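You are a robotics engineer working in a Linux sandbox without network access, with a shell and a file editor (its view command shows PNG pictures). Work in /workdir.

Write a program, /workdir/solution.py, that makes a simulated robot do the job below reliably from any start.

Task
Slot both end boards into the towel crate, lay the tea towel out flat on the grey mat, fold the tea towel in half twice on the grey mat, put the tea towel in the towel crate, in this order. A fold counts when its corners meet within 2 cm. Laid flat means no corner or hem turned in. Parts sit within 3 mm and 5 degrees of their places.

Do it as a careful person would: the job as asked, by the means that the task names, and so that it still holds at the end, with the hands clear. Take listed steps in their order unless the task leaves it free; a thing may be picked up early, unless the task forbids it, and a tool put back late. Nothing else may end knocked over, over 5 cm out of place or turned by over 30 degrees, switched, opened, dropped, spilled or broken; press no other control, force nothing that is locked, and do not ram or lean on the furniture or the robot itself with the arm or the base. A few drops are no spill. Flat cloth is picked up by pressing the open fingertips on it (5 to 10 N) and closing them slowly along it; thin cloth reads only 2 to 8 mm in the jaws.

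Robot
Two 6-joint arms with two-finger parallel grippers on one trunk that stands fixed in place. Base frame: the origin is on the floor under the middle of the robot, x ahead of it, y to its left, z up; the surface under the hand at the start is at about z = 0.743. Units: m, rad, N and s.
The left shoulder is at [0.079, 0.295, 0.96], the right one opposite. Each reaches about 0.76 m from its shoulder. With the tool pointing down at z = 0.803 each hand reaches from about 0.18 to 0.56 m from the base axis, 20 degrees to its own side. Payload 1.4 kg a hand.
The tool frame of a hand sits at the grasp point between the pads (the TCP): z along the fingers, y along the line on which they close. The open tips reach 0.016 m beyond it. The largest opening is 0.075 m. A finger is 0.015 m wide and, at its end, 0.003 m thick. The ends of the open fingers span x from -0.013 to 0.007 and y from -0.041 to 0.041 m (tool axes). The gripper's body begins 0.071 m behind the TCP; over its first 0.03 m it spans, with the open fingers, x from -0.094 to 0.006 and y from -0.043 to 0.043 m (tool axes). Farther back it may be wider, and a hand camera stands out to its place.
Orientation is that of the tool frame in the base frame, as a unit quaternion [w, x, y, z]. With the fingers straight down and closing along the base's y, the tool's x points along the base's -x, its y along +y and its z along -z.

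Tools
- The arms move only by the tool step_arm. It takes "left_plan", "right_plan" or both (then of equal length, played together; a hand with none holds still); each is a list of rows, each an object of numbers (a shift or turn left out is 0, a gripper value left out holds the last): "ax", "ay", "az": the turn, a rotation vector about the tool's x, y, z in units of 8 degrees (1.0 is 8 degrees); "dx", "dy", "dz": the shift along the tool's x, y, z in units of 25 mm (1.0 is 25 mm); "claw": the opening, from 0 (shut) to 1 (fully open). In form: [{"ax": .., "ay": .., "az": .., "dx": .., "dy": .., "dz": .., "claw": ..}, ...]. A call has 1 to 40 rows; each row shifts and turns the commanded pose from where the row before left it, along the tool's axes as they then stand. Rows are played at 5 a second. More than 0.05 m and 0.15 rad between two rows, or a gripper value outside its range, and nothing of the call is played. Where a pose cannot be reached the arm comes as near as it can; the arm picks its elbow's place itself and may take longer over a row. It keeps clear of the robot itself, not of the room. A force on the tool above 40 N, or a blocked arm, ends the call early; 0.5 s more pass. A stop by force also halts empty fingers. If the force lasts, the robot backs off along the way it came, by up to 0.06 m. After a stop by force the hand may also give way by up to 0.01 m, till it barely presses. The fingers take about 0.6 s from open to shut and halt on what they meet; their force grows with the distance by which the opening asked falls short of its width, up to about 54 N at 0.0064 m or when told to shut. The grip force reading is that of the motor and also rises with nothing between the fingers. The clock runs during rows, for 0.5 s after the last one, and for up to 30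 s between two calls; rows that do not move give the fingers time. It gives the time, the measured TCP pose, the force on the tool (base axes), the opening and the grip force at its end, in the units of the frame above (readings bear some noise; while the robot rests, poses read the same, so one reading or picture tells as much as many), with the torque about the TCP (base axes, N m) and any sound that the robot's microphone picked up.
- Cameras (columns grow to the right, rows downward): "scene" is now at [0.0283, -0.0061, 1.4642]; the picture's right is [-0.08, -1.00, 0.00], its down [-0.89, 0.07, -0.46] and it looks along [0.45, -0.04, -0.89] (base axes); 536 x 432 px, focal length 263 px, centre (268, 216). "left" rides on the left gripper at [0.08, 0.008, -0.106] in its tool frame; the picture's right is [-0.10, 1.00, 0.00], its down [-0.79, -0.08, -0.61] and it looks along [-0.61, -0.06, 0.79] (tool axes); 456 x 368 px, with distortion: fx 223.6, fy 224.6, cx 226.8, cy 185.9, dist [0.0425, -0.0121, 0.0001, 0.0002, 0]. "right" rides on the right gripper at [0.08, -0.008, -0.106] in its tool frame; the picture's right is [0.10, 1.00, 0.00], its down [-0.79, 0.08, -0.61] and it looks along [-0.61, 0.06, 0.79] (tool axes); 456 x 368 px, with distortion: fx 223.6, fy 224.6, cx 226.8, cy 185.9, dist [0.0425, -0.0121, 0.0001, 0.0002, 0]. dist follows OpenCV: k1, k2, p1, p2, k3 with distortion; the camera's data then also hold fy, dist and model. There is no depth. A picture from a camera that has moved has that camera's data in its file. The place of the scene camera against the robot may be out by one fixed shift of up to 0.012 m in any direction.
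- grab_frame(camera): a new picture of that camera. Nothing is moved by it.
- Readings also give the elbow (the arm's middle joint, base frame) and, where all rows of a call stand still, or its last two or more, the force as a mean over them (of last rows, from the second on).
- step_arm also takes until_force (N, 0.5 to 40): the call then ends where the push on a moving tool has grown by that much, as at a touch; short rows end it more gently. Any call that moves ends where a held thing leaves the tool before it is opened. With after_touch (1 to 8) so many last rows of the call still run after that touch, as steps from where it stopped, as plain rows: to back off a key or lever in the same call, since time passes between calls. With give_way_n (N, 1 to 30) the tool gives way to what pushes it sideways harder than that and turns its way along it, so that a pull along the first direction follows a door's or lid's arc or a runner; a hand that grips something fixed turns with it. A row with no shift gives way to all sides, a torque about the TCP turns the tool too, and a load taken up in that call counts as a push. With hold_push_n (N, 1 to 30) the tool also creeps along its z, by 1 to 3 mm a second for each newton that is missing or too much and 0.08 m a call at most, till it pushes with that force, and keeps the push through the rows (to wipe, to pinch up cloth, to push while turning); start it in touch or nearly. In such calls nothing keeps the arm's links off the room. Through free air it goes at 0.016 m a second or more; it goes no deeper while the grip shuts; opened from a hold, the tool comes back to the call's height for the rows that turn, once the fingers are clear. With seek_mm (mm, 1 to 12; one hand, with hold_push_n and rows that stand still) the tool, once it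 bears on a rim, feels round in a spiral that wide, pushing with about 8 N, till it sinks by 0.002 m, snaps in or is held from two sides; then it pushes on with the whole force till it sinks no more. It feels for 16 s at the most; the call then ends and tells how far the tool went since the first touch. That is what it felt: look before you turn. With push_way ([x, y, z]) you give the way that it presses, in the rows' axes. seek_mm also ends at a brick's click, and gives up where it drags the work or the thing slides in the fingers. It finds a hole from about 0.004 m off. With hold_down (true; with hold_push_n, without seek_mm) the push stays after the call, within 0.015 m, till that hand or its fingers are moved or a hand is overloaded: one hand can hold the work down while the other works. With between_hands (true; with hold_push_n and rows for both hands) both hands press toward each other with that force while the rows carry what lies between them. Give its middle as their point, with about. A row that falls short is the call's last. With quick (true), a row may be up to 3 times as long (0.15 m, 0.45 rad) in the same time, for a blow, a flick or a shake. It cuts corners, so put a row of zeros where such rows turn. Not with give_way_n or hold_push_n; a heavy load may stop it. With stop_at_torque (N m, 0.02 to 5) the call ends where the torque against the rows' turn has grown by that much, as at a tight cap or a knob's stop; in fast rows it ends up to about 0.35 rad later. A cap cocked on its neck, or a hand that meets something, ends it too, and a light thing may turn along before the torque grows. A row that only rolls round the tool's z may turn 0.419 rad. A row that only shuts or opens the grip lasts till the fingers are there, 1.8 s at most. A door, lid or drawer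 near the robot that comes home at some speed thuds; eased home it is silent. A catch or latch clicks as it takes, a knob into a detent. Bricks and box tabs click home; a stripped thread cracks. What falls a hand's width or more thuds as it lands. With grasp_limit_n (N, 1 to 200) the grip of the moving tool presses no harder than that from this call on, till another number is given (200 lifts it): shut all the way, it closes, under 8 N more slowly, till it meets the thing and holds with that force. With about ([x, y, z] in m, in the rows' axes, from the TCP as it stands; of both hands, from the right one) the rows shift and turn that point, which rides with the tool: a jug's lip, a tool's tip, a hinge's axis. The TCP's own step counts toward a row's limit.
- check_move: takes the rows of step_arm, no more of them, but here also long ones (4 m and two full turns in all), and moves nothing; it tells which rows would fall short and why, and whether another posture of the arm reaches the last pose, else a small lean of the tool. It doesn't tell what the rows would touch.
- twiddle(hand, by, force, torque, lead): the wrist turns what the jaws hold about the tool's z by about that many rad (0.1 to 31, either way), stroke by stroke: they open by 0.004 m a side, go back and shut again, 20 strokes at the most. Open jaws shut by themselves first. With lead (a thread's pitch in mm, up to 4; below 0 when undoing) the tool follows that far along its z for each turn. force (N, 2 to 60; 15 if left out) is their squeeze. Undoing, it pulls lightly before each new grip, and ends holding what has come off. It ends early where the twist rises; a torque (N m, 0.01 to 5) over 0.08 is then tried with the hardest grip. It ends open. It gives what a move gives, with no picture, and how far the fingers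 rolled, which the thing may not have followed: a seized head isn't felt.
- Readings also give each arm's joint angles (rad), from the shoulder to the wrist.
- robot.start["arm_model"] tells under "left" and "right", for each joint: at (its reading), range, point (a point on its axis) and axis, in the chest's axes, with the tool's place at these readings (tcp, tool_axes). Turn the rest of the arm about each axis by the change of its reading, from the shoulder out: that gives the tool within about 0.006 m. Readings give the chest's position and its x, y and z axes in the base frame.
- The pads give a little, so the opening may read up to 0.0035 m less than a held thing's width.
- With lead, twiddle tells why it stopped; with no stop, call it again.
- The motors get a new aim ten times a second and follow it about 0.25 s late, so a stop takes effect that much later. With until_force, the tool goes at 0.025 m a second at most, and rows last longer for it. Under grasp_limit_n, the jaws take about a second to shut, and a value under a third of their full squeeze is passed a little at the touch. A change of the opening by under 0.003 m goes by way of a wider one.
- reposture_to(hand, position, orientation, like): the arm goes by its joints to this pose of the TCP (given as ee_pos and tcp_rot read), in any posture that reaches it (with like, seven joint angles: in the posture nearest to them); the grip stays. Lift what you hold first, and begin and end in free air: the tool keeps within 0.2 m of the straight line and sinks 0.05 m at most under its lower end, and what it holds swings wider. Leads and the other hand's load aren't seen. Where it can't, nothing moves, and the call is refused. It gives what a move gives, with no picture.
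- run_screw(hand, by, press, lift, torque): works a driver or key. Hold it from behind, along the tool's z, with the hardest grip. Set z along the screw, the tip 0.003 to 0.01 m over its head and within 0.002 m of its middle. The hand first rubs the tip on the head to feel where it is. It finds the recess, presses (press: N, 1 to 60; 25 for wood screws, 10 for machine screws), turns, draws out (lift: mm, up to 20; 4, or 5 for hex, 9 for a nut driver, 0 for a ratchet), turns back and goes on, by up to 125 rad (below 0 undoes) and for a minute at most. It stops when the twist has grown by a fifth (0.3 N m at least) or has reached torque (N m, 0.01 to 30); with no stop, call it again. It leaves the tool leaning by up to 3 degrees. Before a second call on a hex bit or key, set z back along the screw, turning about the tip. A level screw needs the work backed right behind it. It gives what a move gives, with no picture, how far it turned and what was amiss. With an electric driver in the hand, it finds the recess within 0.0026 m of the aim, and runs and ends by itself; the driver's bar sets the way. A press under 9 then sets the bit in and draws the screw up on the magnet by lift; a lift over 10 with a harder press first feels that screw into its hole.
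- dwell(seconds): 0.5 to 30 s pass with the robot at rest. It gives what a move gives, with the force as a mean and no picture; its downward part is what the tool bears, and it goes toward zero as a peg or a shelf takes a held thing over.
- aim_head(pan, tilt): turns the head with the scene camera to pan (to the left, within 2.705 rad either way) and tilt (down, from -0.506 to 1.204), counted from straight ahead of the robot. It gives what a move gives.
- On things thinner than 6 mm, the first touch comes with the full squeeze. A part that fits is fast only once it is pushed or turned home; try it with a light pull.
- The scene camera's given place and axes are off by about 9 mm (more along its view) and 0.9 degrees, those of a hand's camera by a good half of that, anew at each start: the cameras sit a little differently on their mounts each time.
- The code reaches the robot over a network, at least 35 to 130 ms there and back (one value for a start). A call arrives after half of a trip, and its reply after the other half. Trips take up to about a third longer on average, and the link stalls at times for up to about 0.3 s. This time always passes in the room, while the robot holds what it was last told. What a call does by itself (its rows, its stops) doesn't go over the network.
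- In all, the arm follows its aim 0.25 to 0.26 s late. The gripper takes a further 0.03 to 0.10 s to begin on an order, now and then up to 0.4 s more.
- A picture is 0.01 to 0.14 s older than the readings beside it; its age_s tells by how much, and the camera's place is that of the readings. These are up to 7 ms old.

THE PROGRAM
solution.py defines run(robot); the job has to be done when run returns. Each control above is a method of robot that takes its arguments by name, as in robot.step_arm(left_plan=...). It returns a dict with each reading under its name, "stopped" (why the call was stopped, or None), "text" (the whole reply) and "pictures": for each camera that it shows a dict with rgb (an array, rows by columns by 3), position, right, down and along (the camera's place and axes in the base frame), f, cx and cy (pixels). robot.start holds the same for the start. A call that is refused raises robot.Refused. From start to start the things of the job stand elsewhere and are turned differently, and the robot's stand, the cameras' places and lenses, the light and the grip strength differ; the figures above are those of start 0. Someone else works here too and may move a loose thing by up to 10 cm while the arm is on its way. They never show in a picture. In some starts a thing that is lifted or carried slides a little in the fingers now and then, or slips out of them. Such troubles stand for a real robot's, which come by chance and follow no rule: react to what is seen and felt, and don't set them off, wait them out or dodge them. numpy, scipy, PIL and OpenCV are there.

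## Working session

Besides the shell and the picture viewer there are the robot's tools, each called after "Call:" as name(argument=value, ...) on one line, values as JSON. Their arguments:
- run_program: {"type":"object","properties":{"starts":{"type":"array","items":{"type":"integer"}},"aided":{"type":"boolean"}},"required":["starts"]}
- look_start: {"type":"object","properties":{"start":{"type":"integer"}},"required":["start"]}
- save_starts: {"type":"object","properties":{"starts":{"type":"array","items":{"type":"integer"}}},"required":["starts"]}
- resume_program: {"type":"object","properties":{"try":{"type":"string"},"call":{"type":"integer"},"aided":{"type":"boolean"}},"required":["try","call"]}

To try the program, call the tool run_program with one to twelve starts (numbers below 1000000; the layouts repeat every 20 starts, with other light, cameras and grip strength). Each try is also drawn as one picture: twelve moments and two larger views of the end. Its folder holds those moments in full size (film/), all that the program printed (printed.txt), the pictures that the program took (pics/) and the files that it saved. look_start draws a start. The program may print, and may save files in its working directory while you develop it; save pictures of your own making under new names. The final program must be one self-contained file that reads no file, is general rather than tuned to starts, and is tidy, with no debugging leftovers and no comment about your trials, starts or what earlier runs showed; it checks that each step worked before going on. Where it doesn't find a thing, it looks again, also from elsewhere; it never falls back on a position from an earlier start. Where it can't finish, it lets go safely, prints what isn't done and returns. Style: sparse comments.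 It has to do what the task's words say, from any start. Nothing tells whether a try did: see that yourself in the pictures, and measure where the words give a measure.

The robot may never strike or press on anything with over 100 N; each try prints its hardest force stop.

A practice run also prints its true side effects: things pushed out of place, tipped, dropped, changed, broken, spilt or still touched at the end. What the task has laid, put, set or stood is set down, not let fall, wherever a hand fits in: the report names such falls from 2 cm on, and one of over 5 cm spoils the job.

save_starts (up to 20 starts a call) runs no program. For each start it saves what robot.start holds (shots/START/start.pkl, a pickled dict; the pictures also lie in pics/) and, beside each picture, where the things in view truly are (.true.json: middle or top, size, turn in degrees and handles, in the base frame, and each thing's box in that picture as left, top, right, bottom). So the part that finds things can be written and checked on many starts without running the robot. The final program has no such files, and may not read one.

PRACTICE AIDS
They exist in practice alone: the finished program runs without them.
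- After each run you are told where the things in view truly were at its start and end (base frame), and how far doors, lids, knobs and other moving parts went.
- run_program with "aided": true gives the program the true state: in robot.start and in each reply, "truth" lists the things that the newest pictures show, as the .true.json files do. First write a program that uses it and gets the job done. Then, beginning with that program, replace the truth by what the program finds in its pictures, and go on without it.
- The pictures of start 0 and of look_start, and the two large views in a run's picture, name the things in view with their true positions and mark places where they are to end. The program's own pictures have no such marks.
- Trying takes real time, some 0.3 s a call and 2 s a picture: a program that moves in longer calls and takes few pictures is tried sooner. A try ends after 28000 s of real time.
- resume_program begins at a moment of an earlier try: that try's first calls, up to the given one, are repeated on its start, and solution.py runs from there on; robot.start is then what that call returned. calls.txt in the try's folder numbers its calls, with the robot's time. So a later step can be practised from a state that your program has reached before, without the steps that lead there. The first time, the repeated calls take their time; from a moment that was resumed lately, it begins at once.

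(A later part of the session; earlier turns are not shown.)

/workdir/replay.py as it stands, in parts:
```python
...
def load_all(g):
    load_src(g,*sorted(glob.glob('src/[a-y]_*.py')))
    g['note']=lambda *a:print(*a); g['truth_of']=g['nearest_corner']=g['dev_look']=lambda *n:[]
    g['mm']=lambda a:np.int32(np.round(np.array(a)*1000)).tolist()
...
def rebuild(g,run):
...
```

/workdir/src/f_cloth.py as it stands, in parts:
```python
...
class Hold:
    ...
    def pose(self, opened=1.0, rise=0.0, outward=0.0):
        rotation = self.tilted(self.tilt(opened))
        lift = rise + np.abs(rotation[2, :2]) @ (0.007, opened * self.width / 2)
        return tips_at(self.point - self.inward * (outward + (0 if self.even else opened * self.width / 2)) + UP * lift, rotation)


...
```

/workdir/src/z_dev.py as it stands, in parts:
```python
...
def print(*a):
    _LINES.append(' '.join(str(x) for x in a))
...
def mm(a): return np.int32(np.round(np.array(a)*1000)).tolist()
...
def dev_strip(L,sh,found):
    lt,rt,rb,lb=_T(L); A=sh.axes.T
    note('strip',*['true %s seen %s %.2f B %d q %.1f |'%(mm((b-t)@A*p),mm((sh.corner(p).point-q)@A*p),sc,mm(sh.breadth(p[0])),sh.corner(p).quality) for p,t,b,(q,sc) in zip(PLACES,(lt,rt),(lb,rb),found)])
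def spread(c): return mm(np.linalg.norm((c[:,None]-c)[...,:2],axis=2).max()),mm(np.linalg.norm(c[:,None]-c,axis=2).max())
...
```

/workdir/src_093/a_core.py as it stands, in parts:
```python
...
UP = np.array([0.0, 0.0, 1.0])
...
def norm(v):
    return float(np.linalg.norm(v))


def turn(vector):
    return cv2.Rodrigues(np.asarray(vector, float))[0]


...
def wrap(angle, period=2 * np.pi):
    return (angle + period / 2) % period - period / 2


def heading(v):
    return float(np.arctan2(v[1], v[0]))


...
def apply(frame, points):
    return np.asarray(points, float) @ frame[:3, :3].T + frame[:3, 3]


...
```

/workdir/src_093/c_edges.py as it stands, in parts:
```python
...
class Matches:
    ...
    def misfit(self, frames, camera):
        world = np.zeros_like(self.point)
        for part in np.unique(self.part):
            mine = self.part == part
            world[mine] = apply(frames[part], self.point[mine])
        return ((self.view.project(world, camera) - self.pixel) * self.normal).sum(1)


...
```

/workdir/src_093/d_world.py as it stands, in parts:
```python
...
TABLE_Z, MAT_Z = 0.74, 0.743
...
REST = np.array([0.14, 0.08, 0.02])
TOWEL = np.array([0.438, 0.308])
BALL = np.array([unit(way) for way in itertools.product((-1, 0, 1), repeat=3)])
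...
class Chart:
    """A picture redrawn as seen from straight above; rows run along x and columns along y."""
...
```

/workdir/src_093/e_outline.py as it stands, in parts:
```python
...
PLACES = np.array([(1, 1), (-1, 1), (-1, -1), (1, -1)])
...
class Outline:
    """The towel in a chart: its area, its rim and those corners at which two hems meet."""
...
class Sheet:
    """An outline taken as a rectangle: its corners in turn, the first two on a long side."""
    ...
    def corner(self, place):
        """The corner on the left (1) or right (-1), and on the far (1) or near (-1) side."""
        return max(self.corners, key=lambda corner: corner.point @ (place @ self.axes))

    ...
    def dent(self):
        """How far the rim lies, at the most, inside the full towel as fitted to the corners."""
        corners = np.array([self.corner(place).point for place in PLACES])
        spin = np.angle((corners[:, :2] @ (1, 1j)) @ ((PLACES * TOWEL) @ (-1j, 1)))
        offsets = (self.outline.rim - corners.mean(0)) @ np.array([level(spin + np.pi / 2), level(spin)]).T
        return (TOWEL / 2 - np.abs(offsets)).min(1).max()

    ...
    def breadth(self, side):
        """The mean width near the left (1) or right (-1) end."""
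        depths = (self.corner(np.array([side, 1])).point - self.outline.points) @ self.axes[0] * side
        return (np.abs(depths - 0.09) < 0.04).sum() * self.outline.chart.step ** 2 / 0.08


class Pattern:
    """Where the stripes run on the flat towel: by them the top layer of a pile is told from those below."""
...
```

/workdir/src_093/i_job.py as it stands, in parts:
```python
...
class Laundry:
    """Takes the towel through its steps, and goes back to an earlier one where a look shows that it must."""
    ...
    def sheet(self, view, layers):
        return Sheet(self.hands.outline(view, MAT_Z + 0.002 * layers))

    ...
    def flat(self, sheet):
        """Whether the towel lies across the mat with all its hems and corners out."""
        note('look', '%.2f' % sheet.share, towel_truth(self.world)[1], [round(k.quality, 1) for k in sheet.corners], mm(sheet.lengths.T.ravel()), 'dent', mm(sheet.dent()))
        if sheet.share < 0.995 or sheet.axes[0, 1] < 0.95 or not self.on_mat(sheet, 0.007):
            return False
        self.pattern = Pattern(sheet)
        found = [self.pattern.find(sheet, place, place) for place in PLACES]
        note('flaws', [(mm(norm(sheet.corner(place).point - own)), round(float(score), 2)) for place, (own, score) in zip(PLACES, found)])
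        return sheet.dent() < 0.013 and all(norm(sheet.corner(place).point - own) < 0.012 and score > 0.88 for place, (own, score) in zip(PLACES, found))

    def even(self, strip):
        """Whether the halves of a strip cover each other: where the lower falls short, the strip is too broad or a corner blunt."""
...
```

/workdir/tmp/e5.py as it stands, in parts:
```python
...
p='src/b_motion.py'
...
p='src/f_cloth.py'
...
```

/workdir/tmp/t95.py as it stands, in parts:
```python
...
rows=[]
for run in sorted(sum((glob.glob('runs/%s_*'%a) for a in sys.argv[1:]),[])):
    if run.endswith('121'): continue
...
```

```bash
cd /workdir; cat src/b_motion.py; cat tmp/t86.py tmp/t85.py tmp/t96.py replay.py; cat mkall
```

```text
# ---------------------------------------------------------------- motion

OPENING = 0.075
EMPTY = 0.0008
CRUISE = 0.92
ROW_KEYS = ("dx", "dy", "dz", "ax", "ay", "az")
ROW_UNITS = np.repeat([0.025, np.radians(8)], 3)


class Halted(Failed):
    """A move ended before its last row."""


def row_between(a, b):
    step = inverse(a) @ b
    return dict(zip(ROW_KEYS, (np.r_[step[:3, 3], turn_vector(step[:3, :3])] / ROW_UNITS).round(5).tolist()))


def row_step(row):
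    values = ROW_UNITS * [row.get(key, 0.0) for key in ROW_KEYS]
    return pose(values[:3], turn(values[3:]))


def subdivided(tracks, longest):
    """Puts in rows wherever a step of a hand shifts or turns farther than one row may."""
    finer = {hand: track[:1] for hand, track in tracks.items()}
    for legs in zip(*(zip(track, track[1:]) for track in tracks.values())):
        count = int(max(max(gap(a[0], b[0]) / longest) for a, b in legs)) + 1
        for track, ((a, _), (b, width)) in zip(finer.values(), legs):
            track += [(blend(a, b, part / count), width) for part in range(1, count + 1)]
    return finer


def paced(paths, speed, spin):
    """Resamples the hands' paths together into one pose a row."""
    legs = max(map(len, paths.values())) - 1
    paths = {hand: path + path[-1:] * (legs + 1 - len(path)) for hand, path in paths.items()}
    seconds = [max(max(np.divide(gap(*path[leg:leg + 2]), (speed, spin))) for path in paths.values()) + 1e-6 for leg in range(legs)]
    clock = np.r_[0, np.cumsum(seconds)]
    places = np.interp(np.linspace(0, clock[-1], int(5 * clock[-1]) + 2)[1:], clock, np.arange(legs + 1)).clip(0, legs - 1e-9)
    return {hand: [blend(*path[int(place):int(place) + 2], place % 1) for place in places] for hand, path in paths.items()}


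class Body:
    """The robot, moved through true poses in the base frame."""

    def __init__(self, robot):
        self.robot = robot
        self.state = robot.start
        chest = pose(self.state["chest position"], np.array(self.state["chest axes"]).T)
        self.arms = {hand: Arm(robot.start["arm_model"][hand], chest) for hand in HANDS}
        self.drift = {hand: Drift(arm) for hand, arm in self.arms.items()}
        self.command = {hand: self.told(hand) for hand in HANDS}

    def told(self, hand):
        w, x, y, z = self.state[hand + "_tcp_rot"]
        return pose(self.state[hand + "_ee_pos"], Rotation.from_quat([x, y, z, w]).as_matrix())

    def tool(self, hand):
        return self.drift[hand].true(self.told(hand))

    def aim(self, hand):
        return self.drift[hand].true(self.command[hand])

    def width(self, hand):
        return self.state[hand + "_grip_width"]

    def grips(self, hand):
        return self.width(hand) > EMPTY and (self.width(hand) < 0.01 or self.state[hand + "_grip_force"] > 3)

    def force(self, hand):
        return np.array(self.state[hand + "_wrist_force"])

    def look(self, camera):
        return View(self.robot.grab_frame(camera=camera)["pictures"][camera])

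    def play(self, rows, **options):
        """Plays rows of step_arm and returns why they ended early, if they did."""
        try:
            self.state = self.robot.step_arm(**{hand + "_plan": plan for hand, plan in rows.items()}, **options)
        except self.robot.Refused as refusal:
            raise Failed(f"a move was refused: {refusal}") from refusal
        reason = self.state["stopped"] or next((f"{key}: {self.state[key]}" for key in self.state if "out of reach" in key), None)
        for hand, plan in rows.items():
            self.command[hand] = self.told(hand) if reason else np.linalg.multi_dot([self.command[hand], *map(row_step, plan)])
        return reason

    def jaws(self, widths, **options):
        self.play({hand: [{"claw": width / OPENING}, {}] for hand, width in widths.items()}, **options)

    def step(self, tracks, **options):
        """Plays one row for each pose and opening (None keeps it) of the hands' tracks."""
        tracks = {hand: [(self.arms[hand].nearest(self.drift[hand].told(tool)), width) for tool, width in track] for hand, track in tracks.items()}
        longest = np.array([0.048, 0.145]) * (3 if options.get("quick") else 1)
        while any(tracks.values()):
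            tracks = subdivided({hand: [(self.command[hand], None), *track] for hand, track in tracks.items()}, longest)
            rows = {hand: [row_between(last, told) | ({} if width is None else {"claw": float(np.clip(width / OPENING, 0, 1))})
                           for (last, _), (told, width) in zip(track, track[1:41])] for hand, track in tracks.items()}
            holding = [hand for hand in HANDS if self.grips(hand)]
            reason = self.play(rows, **options)
            if reason and ("left the tool" not in reason or any(self.width(hand) < EMPTY for hand in holding)):
                raise Halted(reason)
            played = int(re.search(r"\d+", f"{reason} 40")[0])
            tracks = {hand: track[1 + max(played, 1):] for hand, track in tracks.items()}

    def follow(self, paths, speed=0.2, spin=0.6, width=None, **options):
        """Leads the hands together through their lists of poses."""
        paths = paced({hand: [self.aim(hand), *path] for hand, path in paths.items()}, speed, spin)
        widths = width if isinstance(width, dict) else dict.fromkeys(paths, width)
        self.step({hand: [(tool, widths[hand]) for tool in path] for hand, path in paths.items()}, **options)

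    def move(self, hand, *path, **options):
        self.follow({hand: path}, **options)

    def sink(self, hand, push):
        """How far below a surface the command must lie for the soft arm to push with that force."""
        return 0.003 + 0.0042 * push * norm((self.told(hand)[:3, 3] - self.arms[hand].base)[:2])

    def astray(self, hand):
        """How far, sideways, the hand has come to rest from its command."""
        return at((self.told(hand) - self.command[hand])[:3, 3], 0.0)

    def room(self, hand, tool):
        return self.arms[hand].room(self.drift[hand].told(tool))

    def off_trunk(self, hand, tool, width=0.0):
        return self.arms[hand].off_trunk(self.drift[hand].told(tool), width)

    def in_reach(self, hand, goal, about=(0, 0, 0)):
        """The pose, leaned about a point of the tool as far as the arm's reach or the trunk demands."""
        arm, point = self.arms[hand], apply(goal, about)
        swing = np.cross(level(arm.bearing(point)), UP)
        found = []
        for lean in np.radians([*range(0, -27 * int(point[0] < 0.35), -3), *range(0, 110, 2)]):
            rotation = turn(lean * swing) @ goal[:3, :3]
            leaned = pose(point - rotation @ about, rotation)
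            if arm.room(leaned) > 0 and self.room(hand, leaned) > 0.08:
                found.append((self.off_trunk(hand, leaned, self.width(hand)), leaned))
                if found[-1][0] > 0.01 or len(found) > 9:
                    break
        if not found:
            raise Failed(f"the {hand} hand cannot reach {point.round(2)}")
        return max(found, key=lambda option: option[0])[1]

    def risen(self, hand, tool):
        return self.in_reach(hand, shifted(tool, UP * (CRUISE - tool[2, 3]))) if tool[2, 3] < CRUISE else tool

    def waiting(self, hand, swivel=0.0):
        angle = SIDE[hand] * swivel
        return pose(at(self.arms[hand].base + 0.29 * level(angle), 0.97), downward(angle))

    def route(self, hand, *stops):
        """Joint-wise from stop to stop, kept at the cruising height."""
        arm = self.arms[hand]
        joints = [arm.joints(stop) for stop in stops]
        between = [arm.forward(q) for a, b in zip(joints, joints[1:]) for q in np.linspace(a, b, 12 // (len(stops) - 1) + 1)[1:]]
        return [self.risen(hand, tool) if tool[2, 3] < CRUISE - 0.01 else tool for tool in between]

    def between_arms(self, paths):
        """The least gap between the arms along paths of equal length."""
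        return float(apart(*(np.array([self.arms[hand].balls(tool, self.width(hand)) for tool in paths.get(hand, [self.tool(hand)])])
                             for hand in HANDS)).min())

    def clearance(self, paths):
        trunk = min(self.off_trunk(hand, tool, self.width(hand)) for hand, path in paths.items() for tool in path)
        return min(trunk, self.between_arms(paths) - 0.008)

    def aloft(self, tools):
        """Poses at the cruising height over these, moved aside where the arms would meet there."""
        for aside in (0.0, 0.03, 0.06, 0.09):
            risen = {hand: self.risen(hand, shifted(tool, (0, SIDE[hand] * aside, 0))) for hand, tool in tools.items()}
            if self.between_arms({hand: [tool] for hand, tool in risen.items()}) > 0.04:
                break
        return risen

    def travel(self, goals, width=None, speed=0.22):
        """Up, across and down to the goals, by the first way that keeps the arms clear."""
        starts, ends = self.aloft({hand: self.aim(hand) for hand in goals}), self.aloft(goals)
        enough = min(0.015, self.clearance({hand: [starts[hand], ends[hand]] for hand in goals}) - 0.004)
        ways = []
        for detours, late in itertools.product(((), HANDS[:1], HANDS[1:], HANDS), (None, *HANDS)):
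            paths = {}
            for hand in goals:
                route = self.route(hand, starts[hand], *[self.waiting(hand)] * (hand in detours), ends[hand])
                paths[hand] = [starts[hand]] * 8 + route if hand == late else [starts[hand]] + route + route[-1:] * 7
            ways.append((self.clearance(paths), paths))
            if ways[-1][0] > enough:
                break
        room, paths = max(ways, key=lambda way: way[0])
        if room < enough - 0.02:
            raise Failed("the arms have no clear way")
        self.follow({hand: path + [goals[hand]] for hand, path in paths.items()}, speed=speed, spin=0.68, width=width)

    def park(self, hands=HANDS):
        goals = {hand: self.waiting(hand, 1.1) for hand in hands}
        goals = {hand: goal for hand, goal in goals.items() if gap(self.tool(hand), goal)[0] > 0.06}
        if goals:
            self.travel(goals)
from replay import *
import re
load_all(globals()); note=lambda *a:None; towel_truth=lambda w:(0,0); dev_strip=lambda *a:None
def dev_bundle(L,sh,n,top,sc,out,below):
    A=sh.axes.T; c=T(i)[idx]
    print('  top',mm((top-below)@A),'%.2f'%sc,'out',mm((out-below)@A),*(['err',mm((top-c[2])@A),mm((c[:3]-c[3])@A)] if n==0 else [mm(sh.size)]),end='')
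for run in sorted(glob.glob('runs/091_*')):
    run=run[5:]
    txt=open('runs/'+run+'/out.txt').read()
    if 'ABOVE' not in txt or run.endswith('121'): continue
    L,b,w,goto=rebuild(globals(),run); goto(100,False); La=Laundry(w,None)
    def T(i):
        m=w.frames['mat']; h=heading(m[:3,0]); F=m@pose([0,0,0],turn(UP*(wrap(h,np.pi/2)-h)))@pose([-.445,.07,-.74])
        for n,kw,o in L[:i+1][::-1]:
            for t in o.get('truth',[]):
                if t['name']=='tea towel': return apply(F,t['own_corners'])
    for m in re.finditer(r'\[(\d+) \d+s\] (FLAT|STATE 1|STATE 2|ABOVE crate)',txt):
        i=int(m[1]); v=goto(i)
        if m[2]=='FLAT': sh=La.sheet(v,1); La.flat(sh) or print('notflat'); idx=[int((T(i)@(p@sh.axes)).argmax()) for p in PLACES]
        elif m[2]=='STATE 1': La.lenience=9; La.even(La.sheet(v,2))
        else:
            print(run[-3:],i,m[2][:1],end='')
            r=La.misfit(La.sheet(v,4),La.bottom) if m[2]=='STATE 2' else La.misfit(Sheet(Outline(Chart(v,MAT_Z+.012,v.pose[:3,3]-(.03,.05,0),.36,.001))))
            print(' =>',round(r[0]*1000,0))
from replay import *
import re
load_all(globals()); note=lambda *a:None
S=[]
for run in sorted(glob.glob('runs/091_*')+glob.glob('runs/052_*')):
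    run=run[5:]
    if run.endswith('121'): continue
    txt=open('runs/'+run+'/out.txt').read()
    fl=[int(m[1]) for m in re.finditer(r'\[(\d+) \d+s\] FLAT',txt)]
    if not fl: continue
    L,b,w,goto=rebuild(globals(),run)
    def T(i):
        m=w.frames['mat']; h=heading(m[:3,0]); F=m@pose([0,0,0],turn(UP*(wrap(h,np.pi/2)-h)))@pose([-.445,.07,-.74])
        for n,kw,o in L[:i+1][::-1]:
            for t in o.get('truth',[]):
                if t['name']=='tea towel': return apply(F,t['own_corners'])
    H=Hands(w)
    for a,z in zip(fl,fl[1:]+[len(L)]):
        v0=goto(a); sh=Sheet(H.outline(v0)); P=Pattern(sh); idx=[int((T(a)@(p@sh.axes)).argmax()) for p in PLACES]; k=0
        for i in range(a+1,z):
            if L[i][0]!='grab_frame' or L[i][1]['camera']!='scene': continue
            v=goto(i)
            try: sh=Sheet(H.outline(v,MAT_Z+.004))
            except Failed: continue
            if not sh.measures(TOWEL*(1,.5),.04):
                if k: break
                continue
            c=T(i)[idx]; S.append(dict(run=run,i=i,k=k,sheet=sh,P=P,c=c)); k+=1
rows=[]
for s in S:
    sh,P,(lt,rt,rb,lb)=s['sheet'],s['P'],s['c']; A=sh.axes.T
    f=[P.find(sh,p,p) for p in PLACES[:2]]
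    rows.append((max(norm((lt-lb)[:2]),norm((rt-rb)[:2])),s['run'][1:3]+'_'+s['run'][-3:],s['i'],s['k'],mm([(lb-lt)@A*PLACES[0],(rb-rt)@A*PLACES[1]]),'seen',mm([(sh.corner(p).point-q)@A*p for p,(q,_) in zip(PLACES,f)]),'%.2f'%min(x[1] for x in f),mm(sh.lengths.T.ravel()),mm([sh.breadth(1),sh.breadth(-1)]),'q',[int(10*sh.corner(p).quality) for p in PLACES]))
for r in sorted(rows): print(mm(r[0]),*[str(x).replace(' ','') for x in r[1:]])
print([np.round(s['P'].phases,1).tolist() for s in S if s['k']==0])
from replay import *
import re
load_all(globals()); note=lambda *a:None
for run in sorted(glob.glob('runs/098_*')):
    run=run[5:]; txt=open('runs/'+run+'/out.txt').read(); L,b,w,goto=rebuild(globals(),run)
    for m in list(re.finditer(r'\[(\d+) \d+s\] FLAT',txt))[:1]:
        i=int(m[1]); c=np.array([t for t in L[i][2]['truth'] if t['name']=='tea towel'][0]['own_corners'])
        sh=Sheet(Hands(w).outline(goto(i))); o=sh.outline; q=(o.points-sh.centre)@sh.axes.T; red=o.redness[o.mask]; red=red-red.mean()
        P=np.arange(.031,.037,.0001)
        print(run[-3:],np.round(1000*np.linalg.norm(c-np.roll(c,1,0),axis=1)),np.round(1000*sh.lengths.T.ravel()),[round(P[np.argmax([abs(red@np.exp(2j*np.pi/p*q[:,k])) for p in P])],4) for k in (0,1)])
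# goto(i) restores the state at picture i of a run and gives its localised view
from lib import *
SRC=['src/a_core.py','src/b_motion.py','src/c_edges.py','src/d_world.py']
def load_all(g):
    load_src(g,*sorted(glob.glob('src/[a-y]_*.py')))
    g['note']=lambda *a:print(*a); g['truth_of']=g['nearest_corner']=g['dev_look']=lambda *n:[]
    g['mm']=lambda a:np.int32(np.round(np.array(a)*1000)).tolist()
class Replay:
    class Refused(Exception): pass
    def __init__(s,L): s.L=L; s.n=0; s.start=L[0][2]
    def grab_frame(s,camera): return s.L[s.n][2]
    def aim_head(s,**k): return s.state
def rebuild(g,run):
    L=getlog(run); R=Replay(L)
    if 'arm_model' not in R.start: R.start['arm_model']=pickle.load(open('shots/0/start.pkl','rb'))['arm_model']
    b=g['Body'](R); w=g['World'](b); b.park=lambda *a:None
    try: C=pickle.load(open(f'runs/{run}/cals.pkl','rb'))
    except FileNotFoundError: C={}
    def goto(i,look=True):
        j=i
        while 'left_ee_pos' not in L[j][2]: j-=1
        R.state=b.state=L[j][2]; R.n=i
        if C:
            c=C[max([k for k in C if k<=i] or [min(C)])]
            w.frames=dict(c['frames']); w.head=c['head']; w.mount=c['mount']
            for h,(v,d) in c['drift'].items(): D=b.drift[h]; D.values=v; D.doubt=d; D.settled=True; b.command[h]=c['command'][h]
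        if L[i][0]!='grab_frame' or not look: return
        cam=L[i][1]['camera']
        return w.overview() if cam=='scene' else w.peek(cam)
    return L,b,w,goto
def getset(g,*names):
    S=[s for n in names for s in pickle.load(open(n,'rb'))]
    for s in S:
        v=g['View'].__new__(g['View']); v.__dict__.update(s['view']); v.smooth=np.float32(v.smooth); s['v']=v; s['name']=s['run'][1:3]+'_'+s['run'].split('start')[1]+':'+str(s['i'])
    return S
#!/bin/bash
cd /workdir; ./mk $(ls src/[e-w]_*.py) "$@"
```

```bash
cd /workdir; cp -r src src_098; sed -i 's/TOWEL = np.array(\[0.438, 0.308\])/TOWEL = np.array([0.438, 0.317])/' src/d_world.py
cat > tmp/t97.py <<'EOF'
from replay import *
import re,sys
load_all(globals()); towel_truth=lambda w:(0,0)
OUT=[]
def note(*a):
    if a[0]=='flaws': OUT.append(str(a[1]).replace(' ',''))
def dev_strip(La,sh,found):
    lt,rt,rb,lb=T(i)[idx]; A=sh.axes.T
    OUT.append(' '.join('true %s seen %s %.2f B %d q %.1f |'%(mm((b-t)@A*p),mm((sh.corner(p).point-q)@A*p),sc,mm(sh.breadth(p[0])),sh.corner(p).quality) for p,t,b,(q,sc) in zip(PLACES,(lt,rt),(lb,rb),found)).replace(', ',','))
for run in sorted(glob.glob('runs/%s_*'%sys.argv[1])):
    run=run[5:]; txt=open('runs/'+run+'/out.txt').read()
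    L,b,w,goto=rebuild(globals(),run); goto(100,False); La=Laundry(w,None)
    def T(i):
        m=w.frames['mat']; h=heading(m[:3,0]); F=m@pose([0,0,0],turn(UP*(wrap(h,np.pi/2)-h)))@pose([-.445,.07,-.74])
        for n,kw,o in L[:i+1][::-1]:
            for t in o.get('truth',[]):
                if t['name']=='tea towel': return apply(F,t['own_corners'])
    flats=[int(m[1]) for m in re.finditer(r'\[(\d+) \d+s\] FLAT',txt)]
    for m in re.finditer(r'\[(\d+) \d+s\] (look (\S+) (\S+)|STATE 1)',txt):
        i=int(m[1]); OUT.clear()
        if m[2][0]=='l':
            if float(m[3])<0.99: continue
            sh=La.sheet(goto(i),1); ok=La.flat(sh); c=T(i); idx=[int((c@(p@sh.axes)).argmax()) for p in PLACES]; c=c[idx]
            if not OUT and i in flats: La.pattern=Pattern(sh)
            print(run[-3:],i,'F' if i in flats else '-',int(ok),'%.3f'%sh.share,m[4],mm(np.linalg.norm(c-np.roll(c,1,0),axis=1)),'dent',mm(sh.dent()),*OUT)
        else:
            ok=La.even(La.sheet(goto(i),2)); print('    strip',i,int(ok),*OUT)
EOF
sed -i 's/sheet.share < 0.995/sheet.share < 0.97/' src/i_job.py; time ./py tmp/t97.py 098
```

```text
136 200 - 1 1.016 1.0 [314, 438, 316, 436] dent 3 [(2,0.9),(2,0.95),(3,0.95),(1,0.97)]
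136 218 F 1 1.020 1.0 [318, 438, 316, 437] dent 3 [(4,0.98),(1,0.97),(4,0.96),(1,0.96)]
    strip 234 1 true [1,-4] seen [3,0] 0.97 B 158 q 0.9 | true [-1,1] seen [3,-1] 0.97 B 164 q 0.8 |
136 372 - 0 1.001 0.97 [307, 438, 314, 433] dent 7 [(24,0.96),(1,0.95),(1,0.97),(2,0.96)]
136 391 F 1 1.021 1.0 [318, 438, 315, 438] dent 4 [(4,0.98),(3,0.97),(3,0.97),(2,0.97)]
137 234 - 0 0.986 0.98 [293, 436, 317, 424] dent 13 [(8,0.88),(4,0.97),(1,0.96),(14,0.97)]
137 252 F 1 0.999 1.0 [302, 438, 318, 430] dent 10 [(3,0.97),(4,0.97),(1,0.97),(3,0.97)]
    strip 269 1 true [-18,-20] seen [-1,-2] 0.98 B 155 q 0.9 | true [-1,-2] seen [-1,-1] 0.98 B 159 q 0.9 |
138 195 - 0 1.020 1.0 [311, 438, 316, 434] dent 6 [(28,0.97),(4,0.94),(3,0.98),(2,0.96)]
138 213 F 1 1.032 1.0 [318, 439, 315, 438] dent 3 [(4,0.97),(3,0.95),(5,0.97),(2,0.97)]
    strip 228 1 true [-4,-3] seen [3,2] 0.97 B 164 q 0.9 | true [3,-8] seen [4,2] 0.96 B 161 q 0.8 |
138 261 - 0 0.984 0.97 [297, 437, 313, 436] dent 27 [(7,0.88),(4,0.95),(6,0.98),(1,0.98)]
138 279 F 1 1.025 1.0 [315, 435, 315, 439] dent 3 [(3,0.96),(1,0.96),(4,0.98),(4,0.97)]
    strip 294 1 true [7,-11] seen [2,3] 0.97 B 159 q 0.6 | true [-6,0] seen [-2,5] 0.97 B 165 q 0.7 |
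138 329 F 1 1.015 0.99 [308, 437, 316, 437] dent 6 [(4,0.92),(3,0.93),(2,0.97),(1,0.98)]
    strip 344 1 true [-3,-5] seen [3,1] 0.97 B 162 q 0.8 | true [2,-2] seen [1,1] 0.96 B 160 q 0.9 |
139 195 - 0 1.003 0.98 [294, 431, 309, 434] dent 6 [(8,0.94),(33,0.97),(4,0.97),(1,0.97)]
139 213 F 1 1.029 0.99 [312, 433, 316, 437] dent 4 [(2,0.97),(2,0.96),(1,0.97),(3,0.96)]
    strip 230 1 true [6,1] seen [5,-2] 0.97 B 160 q 0.8 | true [1,0] seen [3,0] 0.97 B 163 q 0.7 |
140 234 - 0 1.005 0.99 [309, 437, 317, 432] dent 18
140 250 F 1 1.035 1.0 [318, 439, 316, 437] dent 3 [(5,0.97),(5,0.97),(3,0.98),(4,0.98)]
    strip 266 1 true [0,-3] seen [2,2] 0.98 B 167 q 0.9 | true [1,-2] seen [1,2] 0.97 B 167 q 0.9 |
140 308 F 1 1.029 1.0 [316, 438, 316, 436] dent 3 [(2,0.97),(3,0.97),(4,0.97),(4,0.98)]
    strip 325 1 true [-1,-3] seen [-1,2] 0.98 B 163 q 0.8 | true [1,-1] seen [2,0] 0.97 B 162 q 0.9 |
141 197 - 0 1.002 0.99 [314, 435, 311, 430] dent 8 [(2,0.93),(1,0.87),(4,0.97),(5,0.95)]
141 213 F 1 1.025 0.98 [317, 438, 316, 438] dent 2 [(5,0.97),(2,0.95),(3,0.97),(1,0.97)]
    strip 229 1 true [-3,-2] seen [-1,2] 0.96 B 161 q 0.9 | true [3,-2] seen [4,0] 0.96 B 164 q 0.9 |
141 397 - 0 0.988 0.97 [310, 407, 303, 432] dent 14 [(3,0.92),(32,0.95),(5,0.91),(4,0.97)]
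142 187 - 0 1.008 0.99 [309, 436, 317, 437] dent 7 [(27,0.96),(2,0.94),(2,0.98),(1,0.97)]
142 205 F 1 1.031 1.0 [317, 438, 316, 438] dent 2 [(3,0.97),(4,0.97),(4,0.98),(4,0.98)]
    strip 220 1 true [-6,-2] seen [2,1] 0.97 B 163 q 0.9 | true [3,-10] seen [4,1] 0.97 B 158 q 0.8 |
143 185 F 1 1.001 0.99 [316, 439, 312, 438] dent 10 [(12,0.97),(6,0.92),(5,0.97),(5,0.97)]
    strip 201 0 true [11,-43] seen [-3,-2] 0.96 B 172 q 0.4 | true [-13,-4] seen [0,-4] 0.95 B 157 q 0.9 |
143 237 F 1 0.997 1.0 [314, 436, 308, 435] dent 7 [(3,0.96),(5,0.93),(2,0.97),(2,0.97)]
    strip 252 0
144 188 - 0 1.017 1.0 [310, 438, 317, 436] dent 5 [(32,0.98),(1,0.96),(3,0.97),(3,0.96)]
144 206 F 1 1.031 1.0 [317, 439, 316, 438] dent 2 [(4,0.98),(1,0.97),(3,0.97),(3,0.98)]
    strip 222 1 true [1,-4] seen [3,2] 0.98 B 160 q 0.9 | true [1,-1] seen [1,0] 0.98 B 165 q 0.9 |
144 369 F 1 1.010 0.99 [316, 437, 311, 435] dent 5 [(1,0.97),(1,0.97),(2,0.96),(2,0.95)]
    strip 386 1 true [-1,-3] seen [0,0] 0.97 B 159 q 0.9 | true [-2,1] seen [1,-1] 0.98 B 160 q 0.9 |
145 211 - 0 1.010 1.0 [305, 436, 318, 435] dent 6 [(28,0.96),(2,0.94),(3,0.96),(2,0.96)]
145 229 F 1 1.023 1.0 [316, 435, 317, 438] dent 3 [(3,0.93),(5,0.96),(5,0.97),(4,0.97)]
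    strip 246 1 true [0,-4] seen [2,0] 0.97 B 163 q 0.9 | true [5,-2] seen [0,4] 0.97 B 165 q 0.5 |
145 298 - 0 0.971 0.97 [309, 424, 312, 429] dent 29 [(8,0.94),(6,0.97),(3,0.97),(4,0.96)]
145 314 F 1 0.982 0.96 [297, 426, 314, 435] dent 12 [(2,0.93),(1,0.95),(3,0.97),(3,0.97)]
    strip 333 0 true [11,-4] seen [11,-4] 0.95 B 161 q 0.5 | true [-3,-1] seen [-2,1] 0.97 B 163 q 0.7 |
145 367 - 0 0.999 0.98 [307, 436, 316, 427] dent 9 [(30,0.95),(2,0.93),(3,0.95),(3,0.96)]
146 227 - 0 0.981 0.96 [305, 437, 304, 422] dent 11 [(24,0.97),(5,0.95),(4,0.87),(3,0.97)]
146 284 - 0 1.002 0.99 [316, 431, 310, 437] dent 5 [(2,0.96),(4,0.87),(1,0.98),(3,0.98)]
146 303 F 1 0.999 0.99 [311, 438, 312, 434] dent 8 [(1,0.94),(2,0.93),(2,0.98),(4,0.98)]
    strip 319 1 true [-2,-1] seen [0,-1] 0.97 B 156 q 0.9 | true [2,-21] seen [1,-1] 0.95 B 156 q 0.8 |
147 197 - 1 1.014 1.0 [304, 436, 318, 429] dent 9 [(3,0.97),(3,0.97),(7,0.96),(6,0.94)]
147 218 - 0 0.973 0.96 [292, 438, 314, 432] dent 19 [(2,0.96),(1,0.97),(5,0.97),(1,0.97)]
147 236 F 1 1.009 0.99 [311, 436, 317, 433] dent 7 [(2,0.96),(3,0.95),(5,0.97),(1,0.96)]
    strip 252 1 true [-5,-5] seen [2,-1] 0.98 B 160 q 0.9 | true [3,-2] seen [2,-1] 0.97 B 164 q 0.9 |
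real	0m11.890s
user	0m16.865s
sys	0m0.467s
```

```bash
cd /workdir; cat tmp/looks4.py; ./py tmp/looks4.py 3 1.0 098_start138:195,213 098_start142:187 098_start144:188 098_start145:211 098_start137:252
```

```text
# usage: looks4.py cols scale run:i,j ...   rectified pictures (scene or hand) of the towel
from replay import *
load_all(globals()); note=lambda *a:None
ims=[];lab=[]
for a in sys.argv[3:]:
    run,ii=a.split(':'); L,b,w,goto=rebuild(globals(),run)
    for i in map(int,ii.split(',')):
        while L[i][0]!='grab_frame': i-=1
        v=goto(i); ch=Chart(v,CLOTH_Z,Hands(w).outline(v).points.mean(0),(.38,.5),.0012)
        ims.append(np.uint8(ch.rgb.clip(0,255))[::-1,::-1].copy()); lab.append(run.split('start')[1]+':'+str(i))
mont(ims,'tmp/v.png',int(sys.argv[1]),float(sys.argv[2]),lab)
```

View /workdir/tmp/v.png

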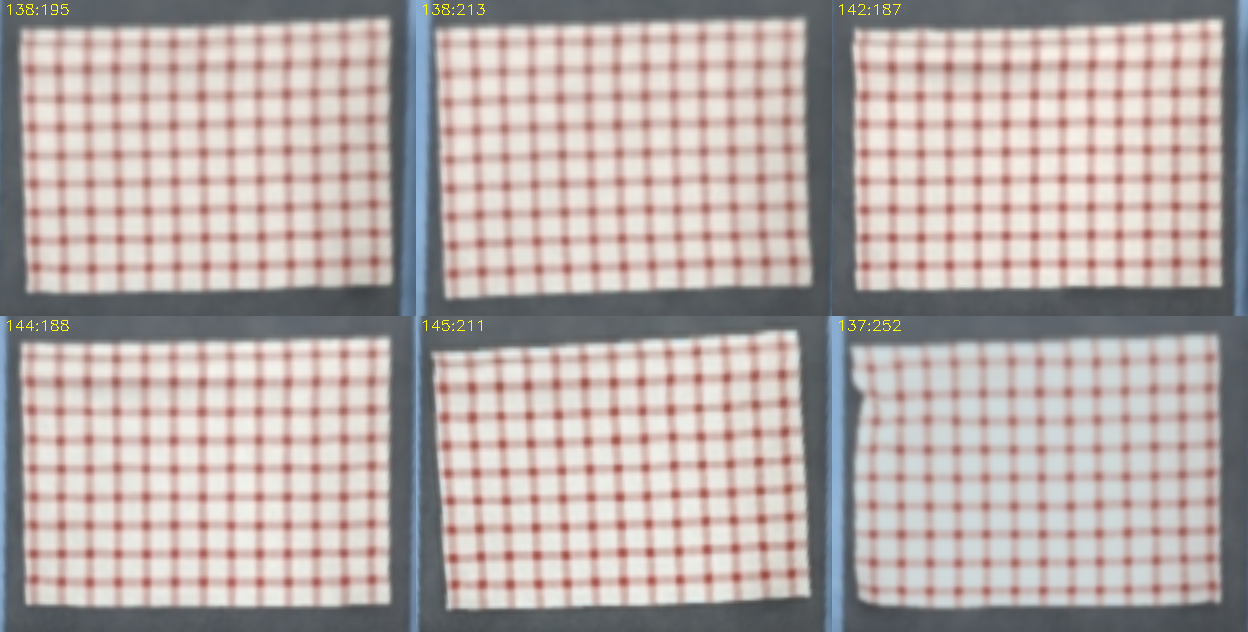

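```bash
cd /workdir; cat > tmp/t98.py <<'EOF'
from replay import *
import re,sys
load_all(globals()); towel_truth=lambda w:(0,0); note=lambda *a:None; dev_strip=lambda *a:None
def dev_bundle(La,sh,n,top,sc,out,below):
    A=sh.axes.T; c=T(i)[idx]
    print(' '.join(map(str,[' top',mm((top-below)@A),'%.2f'%sc,'out',mm((out-below)@A),*(['err',mm((top-c[2])@A),'TRUE',mm((c[:3]-c[3])@A),mm(np.linalg.norm((c[:,None]-c)[...,:2],axis=2).max())] if n==0 else [mm(sh.size)])])).replace(', ',','),end='')
for run in sorted(glob.glob('runs/%s_*'%sys.argv[1])):
    run=run[5:]; txt=open('runs/'+run+'/out.txt').read()
    L,b,w,goto=rebuild(globals(),run); goto(100,False); La=Laundry(w,None)
    def T(i):
        m=w.frames['mat']; h=heading(m[:3,0]); F=m@pose([0,0,0],turn(UP*(wrap(h,np.pi/2)-h)))@pose([-.445,.07,-.74])
        for n,kw,o in L[:i+1][::-1]:
            for t in o.get('truth',[]):
                if t['name']=='tea towel': return apply(F,t['own_corners'])
    for m in re.finditer(r'\[(\d+) \d+s\] (FLAT|STATE 1|STATE 3|bundle \d 0)',txt):
        i=int(m[1]); v=goto(i)
        if m[2]=='FLAT': sh=La.sheet(v,1); La.pattern=Pattern(sh); idx=[int((T(i)@(p@sh.axes)).argmax()) for p in PLACES]
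        elif m[2]=='STATE 1': La.lenience=9; La.even(La.sheet(v,2))
        elif m[2]=='STATE 3': cen=La.sheet(v,6).centre
        else:
            print(run[-3:],i,L[i][1]['camera'][0],end='')
            r=La.misfit(La.sheet(v,4),La.bottom) if L[i][1]['camera']=='scene' else La.misfit(Sheet(Outline(Chart(v,MAT_Z+.012,cen,.36,.001))))
            print(' =>',round(r[0]*1000,0))
EOF
./py tmp/t98.py 098
```

```text
136 257 s top [45,-15] 0.94 out [42,-14] err [-1,0] TRUE [[-1,4],[41,0],[43,-8]] 45 top [40,-8] 0.95 out [40,3] [237,176] => 47.0
136 265 s top [16,9] 0.91 out [14,-2] err [30,6] TRUE [[-4,5],[14,8],[-17,11]] 31 top [-12,12] 0.88 out [24,31] [230,179] => 41.0
136 273 s top [23,-14] 0.84 out [24,-22] err [30,1] TRUE [[-3,3],[24,-10],[-10,-8]] 35 top [17,-2] 0.93 out [18,7] [231,174] => 32.0
136 280 s top [15,-3] 0.95 out [13,-15] err [63,-6] TRUE [[-4,4],[13,-4],[-51,10]] 66 top [-18,-2] 0.88 out [18,18] [226,175] => 41.0
136 288 s top [18,-8] 0.93 out [16,-16] err [40,-5] TRUE [[-3,3],[17,-5],[-26,4]] 43 top [18,3] 0.91 out [18,10] [227,172] => 22.0
137 291 s top [26,-20] 0.96 out [21,-21] err [2,4] TRUE [[17,21],[23,20],[34,4]] 35 top [5,15] 0.92 out [0,-2] [225,174] => 33.0
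137 299 s top [-10,11] 0.96 out [3,-10] err [3,4] TRUE [[18,20],[0,40],[0,35]] 40 top [6,15] 0.95 out [1,1] [222,180] => 25.0
137 307 s top [-1,2] 0.97 out [-2,3] err [2,4] TRUE [[17,20],[8,31],[9,26]] 32 top [5,9] 0.94 out [1,1] [222,174] => 10.0
137 331 r top [0,-4] 0.91 out [0,0] err [2,-3] TRUE [[-4,6],[-10,17],[-8,13]] 20 top [7,8] 0.89 out [0,0] [196,172] => 11.0
137 340 r top [0,-7] 0.91 out [0,0] err [2,-3] TRUE [[-3,5],[-8,11],[-8,7]] 14 top [2,2] 0.88 out [0,0] [185,166] => 7.0
137 348 r top [1,-2] 0.90 out [0,0] err [4,-3] TRUE [[-3,6],[-8,18],[-10,18]] 21 top [5,13] 0.90 out [0,0] [190,174] => 14.0
137 356 r top [1,-4] 0.91 out [0,0] err [3,-3] TRUE [[-3,5],[-7,9],[-8,6]] 11 top [2,2] 0.90 out [0,0] [189,164] => 4.0
138 366 s top [23,-16] 0.97 out [20,-22] err [0,4] TRUE [[4,4],[20,-11],[23,-12]] 26 top [3,-15] 0.98 out [2,-10] [229,176] => 29.0
138 374 s top [-8,5] 0.92 out [6,-9] err [2,-2] TRUE [[3,5],[7,1],[-9,15]] 21 top [5,18] 0.90 out [1,2] [223,181] => 20.0
138 382 s top [-3,3] 0.97 out [11,-14] err [0,4] TRUE [[3,5],[12,-4],[-2,8]] 19 top [5,6] 0.94 out [1,2] [228,175] => 22.0
138 389 s top [-3,3] 0.96 out [11,-16] err [0,4] TRUE [[3,5],[11,-3],[-3,7]] 17 top [3,6] 0.94 out [1,2] [227,174] => 24.0
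138 396 s top [-4,3] 0.97 out [8,-11] err [-1,3] TRUE [[3,5],[11,-3],[-3,8]] 18 top [6,7] 0.94 out [1,2] [226,174] => 18.0
139 251 s top [17,5] 0.97 out [12,1] err [3,8] TRUE [[-5,1],[11,3],[9,3]] 16 top [13,6] 0.97 out [12,11] [229,176] => 18.0
139 258 s top [-1,5] 0.97 out [9,-2] err [3,9] TRUE [[-5,1],[8,3],[-8,1]] 16 top [11,10] 0.98 out [11,14] [229,176] => 18.0
139 267 s top [3,-13] 0.97 out [13,-19] err [1,9] TRUE [[-5,0],[11,-11],[-3,-16]] 19 top [-3,-6] 0.95 out [0,0] [224,174] => 23.0
139 275 s top [-8,6] 0.97 out [5,-7] err [2,10] TRUE [[-7,3],[0,5],[-14,2]] 15 top [3,13] 0.96 out [3,6] [224,179] => 18.0
139 285 s top [-9,6] 0.97 out [5,-7] err [1,10] TRUE [[-7,3],[0,5],[-14,2]] 15 top [3,13] 0.96 out [3,6] [222,179] => 19.0
139 293 s top [2,1] 0.97 out [6,-1] err [1,13] TRUE [[-5,2],[3,4],[-4,-6]] 12 top [4,7] 0.95 out [3,4] [225,174] => 8.0
139 317 r top [1,0] 0.92 out [0,0] err [4,1] TRUE [[-7,1],[-2,4],[-4,0]] 7 top [1,-4] 0.91 out [0,0] [221,160] => 4.0
140 346 s top [-22,-8] 0.97 out [-3,-1] err [-1,6] TRUE [[2,4],[-15,-6],[-20,-7]] 24 top [-24,-7] 0.98 out [1,5] [235,176] => 28.0
140 354 s top [-8,2] 0.98 out [-4,1] err [-1,6] TRUE [[2,4],[-1,2],[-6,3]] 8 top [-2,3] 0.98 out [1,5] [228,174] => 8.0
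140 378 r top [-31,2] 0.91 out [0,0] err [0,-1] TRUE [[-1,1],[-16,-2],[-29,4]] 29 top [-21,2] 0.86 out [0,0] [230,164] => 32.0
140 386 r top [-9,2] 0.91 out [0,0] err [-1,0] TRUE [[-1,1],[-11,-2],[-5,1]] 11 top [-19,-2] 0.89 out [0,0] [220,162] => 19.0
140 395 r top [-6,5] 0.91 out [0,0] err [0,-2] TRUE [[0,2],[-9,3],[-3,8]] 9 top [-5,3] 0.83 out [0,0] [219,170] => 7.0
141 250 s top [-10,-1] 0.93 out [-3,-7] err [1,5] TRUE [[4,2],[10,-16],[-6,0]] 22 top [-6,4] 0.96 out [0,2] [228,169] => 10.0
142 242 s top [26,-14] 0.94 out [23,-17] err [2,7] TRUE [[4,3],[22,-6],[29,-15]] 33 top [8,-11] 0.98 out [8,-7] [233,175] => 30.0
142 249 s top [-8,5] 0.97 out [-6,-1] err [2,6] TRUE [[1,4],[-3,8],[-5,4]] 8 top [8,9] 0.97 out [9,17] [223,176] => 19.0
142 256 s top [9,-16] 0.96 out [4,-16] err [4,7] TRUE [[2,5],[10,-13],[9,-17]] 23 top [-9,-14] 0.97 out [-1,-1] [220,176] => 18.0
143 281 s top [18,-23] 0.93 out [13,-8] err [1,8] TRUE [[7,7],[17,1],[22,-20]] 31 top [13,10] 0.94 out [9,4] [225,173] => 29.0
143 289 s top [-7,0] 0.97 out [5,0] err [1,4] TRUE [[8,7],[11,8],[-3,7]] 13 top [10,5] 0.91 out [9,6] [228,172] => 12.0
143 311 r top [-19,2] 0.91 out [0,0] err [2,-1] TRUE [[3,3],[-2,2],[-17,4]] 20 top [-4,4] 0.87 out [0,0] [226,162] => 19.0
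143 319 r top [-8,3] 0.90 out [0,0] err [2,0] TRUE [[3,3],[0,2],[-6,4]] 9 top [-3,0] 0.89 out [0,0] [220,163] => 8.0
144 243 s top [-6,-7] 0.98 out [9,-16] err [0,2] TRUE [[-1,4],[7,-5],[-10,-3]] 17 top [-5,-5] 0.97 out [-1,2] [227,169] => 18.0
144 250 s top [-3,2] 0.97 out [7,-10] err [2,3] TRUE [[-1,4],[6,-4],[-7,6]] 16 top [-3,4] 0.97 out [1,2] [227,170] => 15.0
144 272 r top [-5,4] 0.72 out [0,0] err [34,-19] TRUE [[-1,0],[-4,-7],[-29,24]] 40 top [-20,29] 0.89 out [0,0] [228,189] => inf
144 280 r top [4,-1] 0.87 out [0,0] err [10,0] TRUE [[-4,-7],[-5,-14],[-1,13]] 27 top [-6,16] 0.83 out [0,0] [213,182] => 17.0
144 288 r top [-1,7] 0.83 out [0,0] err [13,0] TRUE [[-3,-8],[-5,-21],[-2,3]] 24 top [-6,4] 0.90 out [0,0] [218,169] => 7.0
146 341 s top [-4,4] 0.96 out [0,-4] err [-4,45] TRUE [[3,3],[2,2],[3,-36]] 39 top [-10,-6] 0.96 out [0,0] [227,181] => 11.0
146 364 r top [-7,4] 0.87 out [0,0] err [17,43] TRUE [[-1,-1],[-8,-7],[-25,-38]] 46 top [-26,-5] 0.91 out [0,0] [225,180] => 26.0
146 373 r top [4,8] 0.85 out [0,0] err [3,40] TRUE [[0,0],[0,-2],[0,-31]] 31 top [0,18] 0.91 out [0,0] [219,175] => 18.0
146 382 r top [4,-2] 0.88 out [0,0] err [0,46] TRUE [[0,-3],[4,-15],[3,-50]] 50 top [1,15] 0.90 out [0,0] [219,188] => 15.0
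146 391 r top [5,-10] 0.87 out [0,0] err [2,59] TRUE [[0,-3],[6,-21],[3,-68]] 68 top [0,6] 0.90 out [0,0] [219,196] => 11.0
146 399 r top [1,1] 0.90 out [0,0] err [1,56] TRUE [[-1,0],[0,-9],[-2,-54]] 54 top [0,6] 0.90 out [0,0] [218,183] => 6.0
147 273 s top [6,-25] 0.95 out [16,-33] err [3,5] TRUE [[4,4],[21,-21],[5,-19]] 30 top [-16,7] 0.92 out [-1,14] [229,172] => 37.0
147 281 s top [-11,15] 0.92 out [1,6] err [6,5] TRUE [[4,6],[6,15],[-13,20]] 24 top [-28,19] 0.93 out [2,4] [224,181] => 34.0
147 289 s top [22,-9] 0.94 out [27,-21] err [5,3] TRUE [[5,6],[34,-8],[19,-3]] 34 top [23,1] 0.96 out [21,9] [235,169] => 34.0
147 296 s top [25,-7] 0.84 out [19,-17] err [44,-13] TRUE [[4,6],[27,-4],[-16,16]] 47 top [20,20] 0.86 out [22,22] [231,176] => 31.0
147 304 s top [-5,-27] 0.84 out [25,-36] err [6,3] TRUE [[4,5],[31,-23],[-9,-20]] 40 top [9,22] 0.93 out [12,21] [232,174] => 43.0
```

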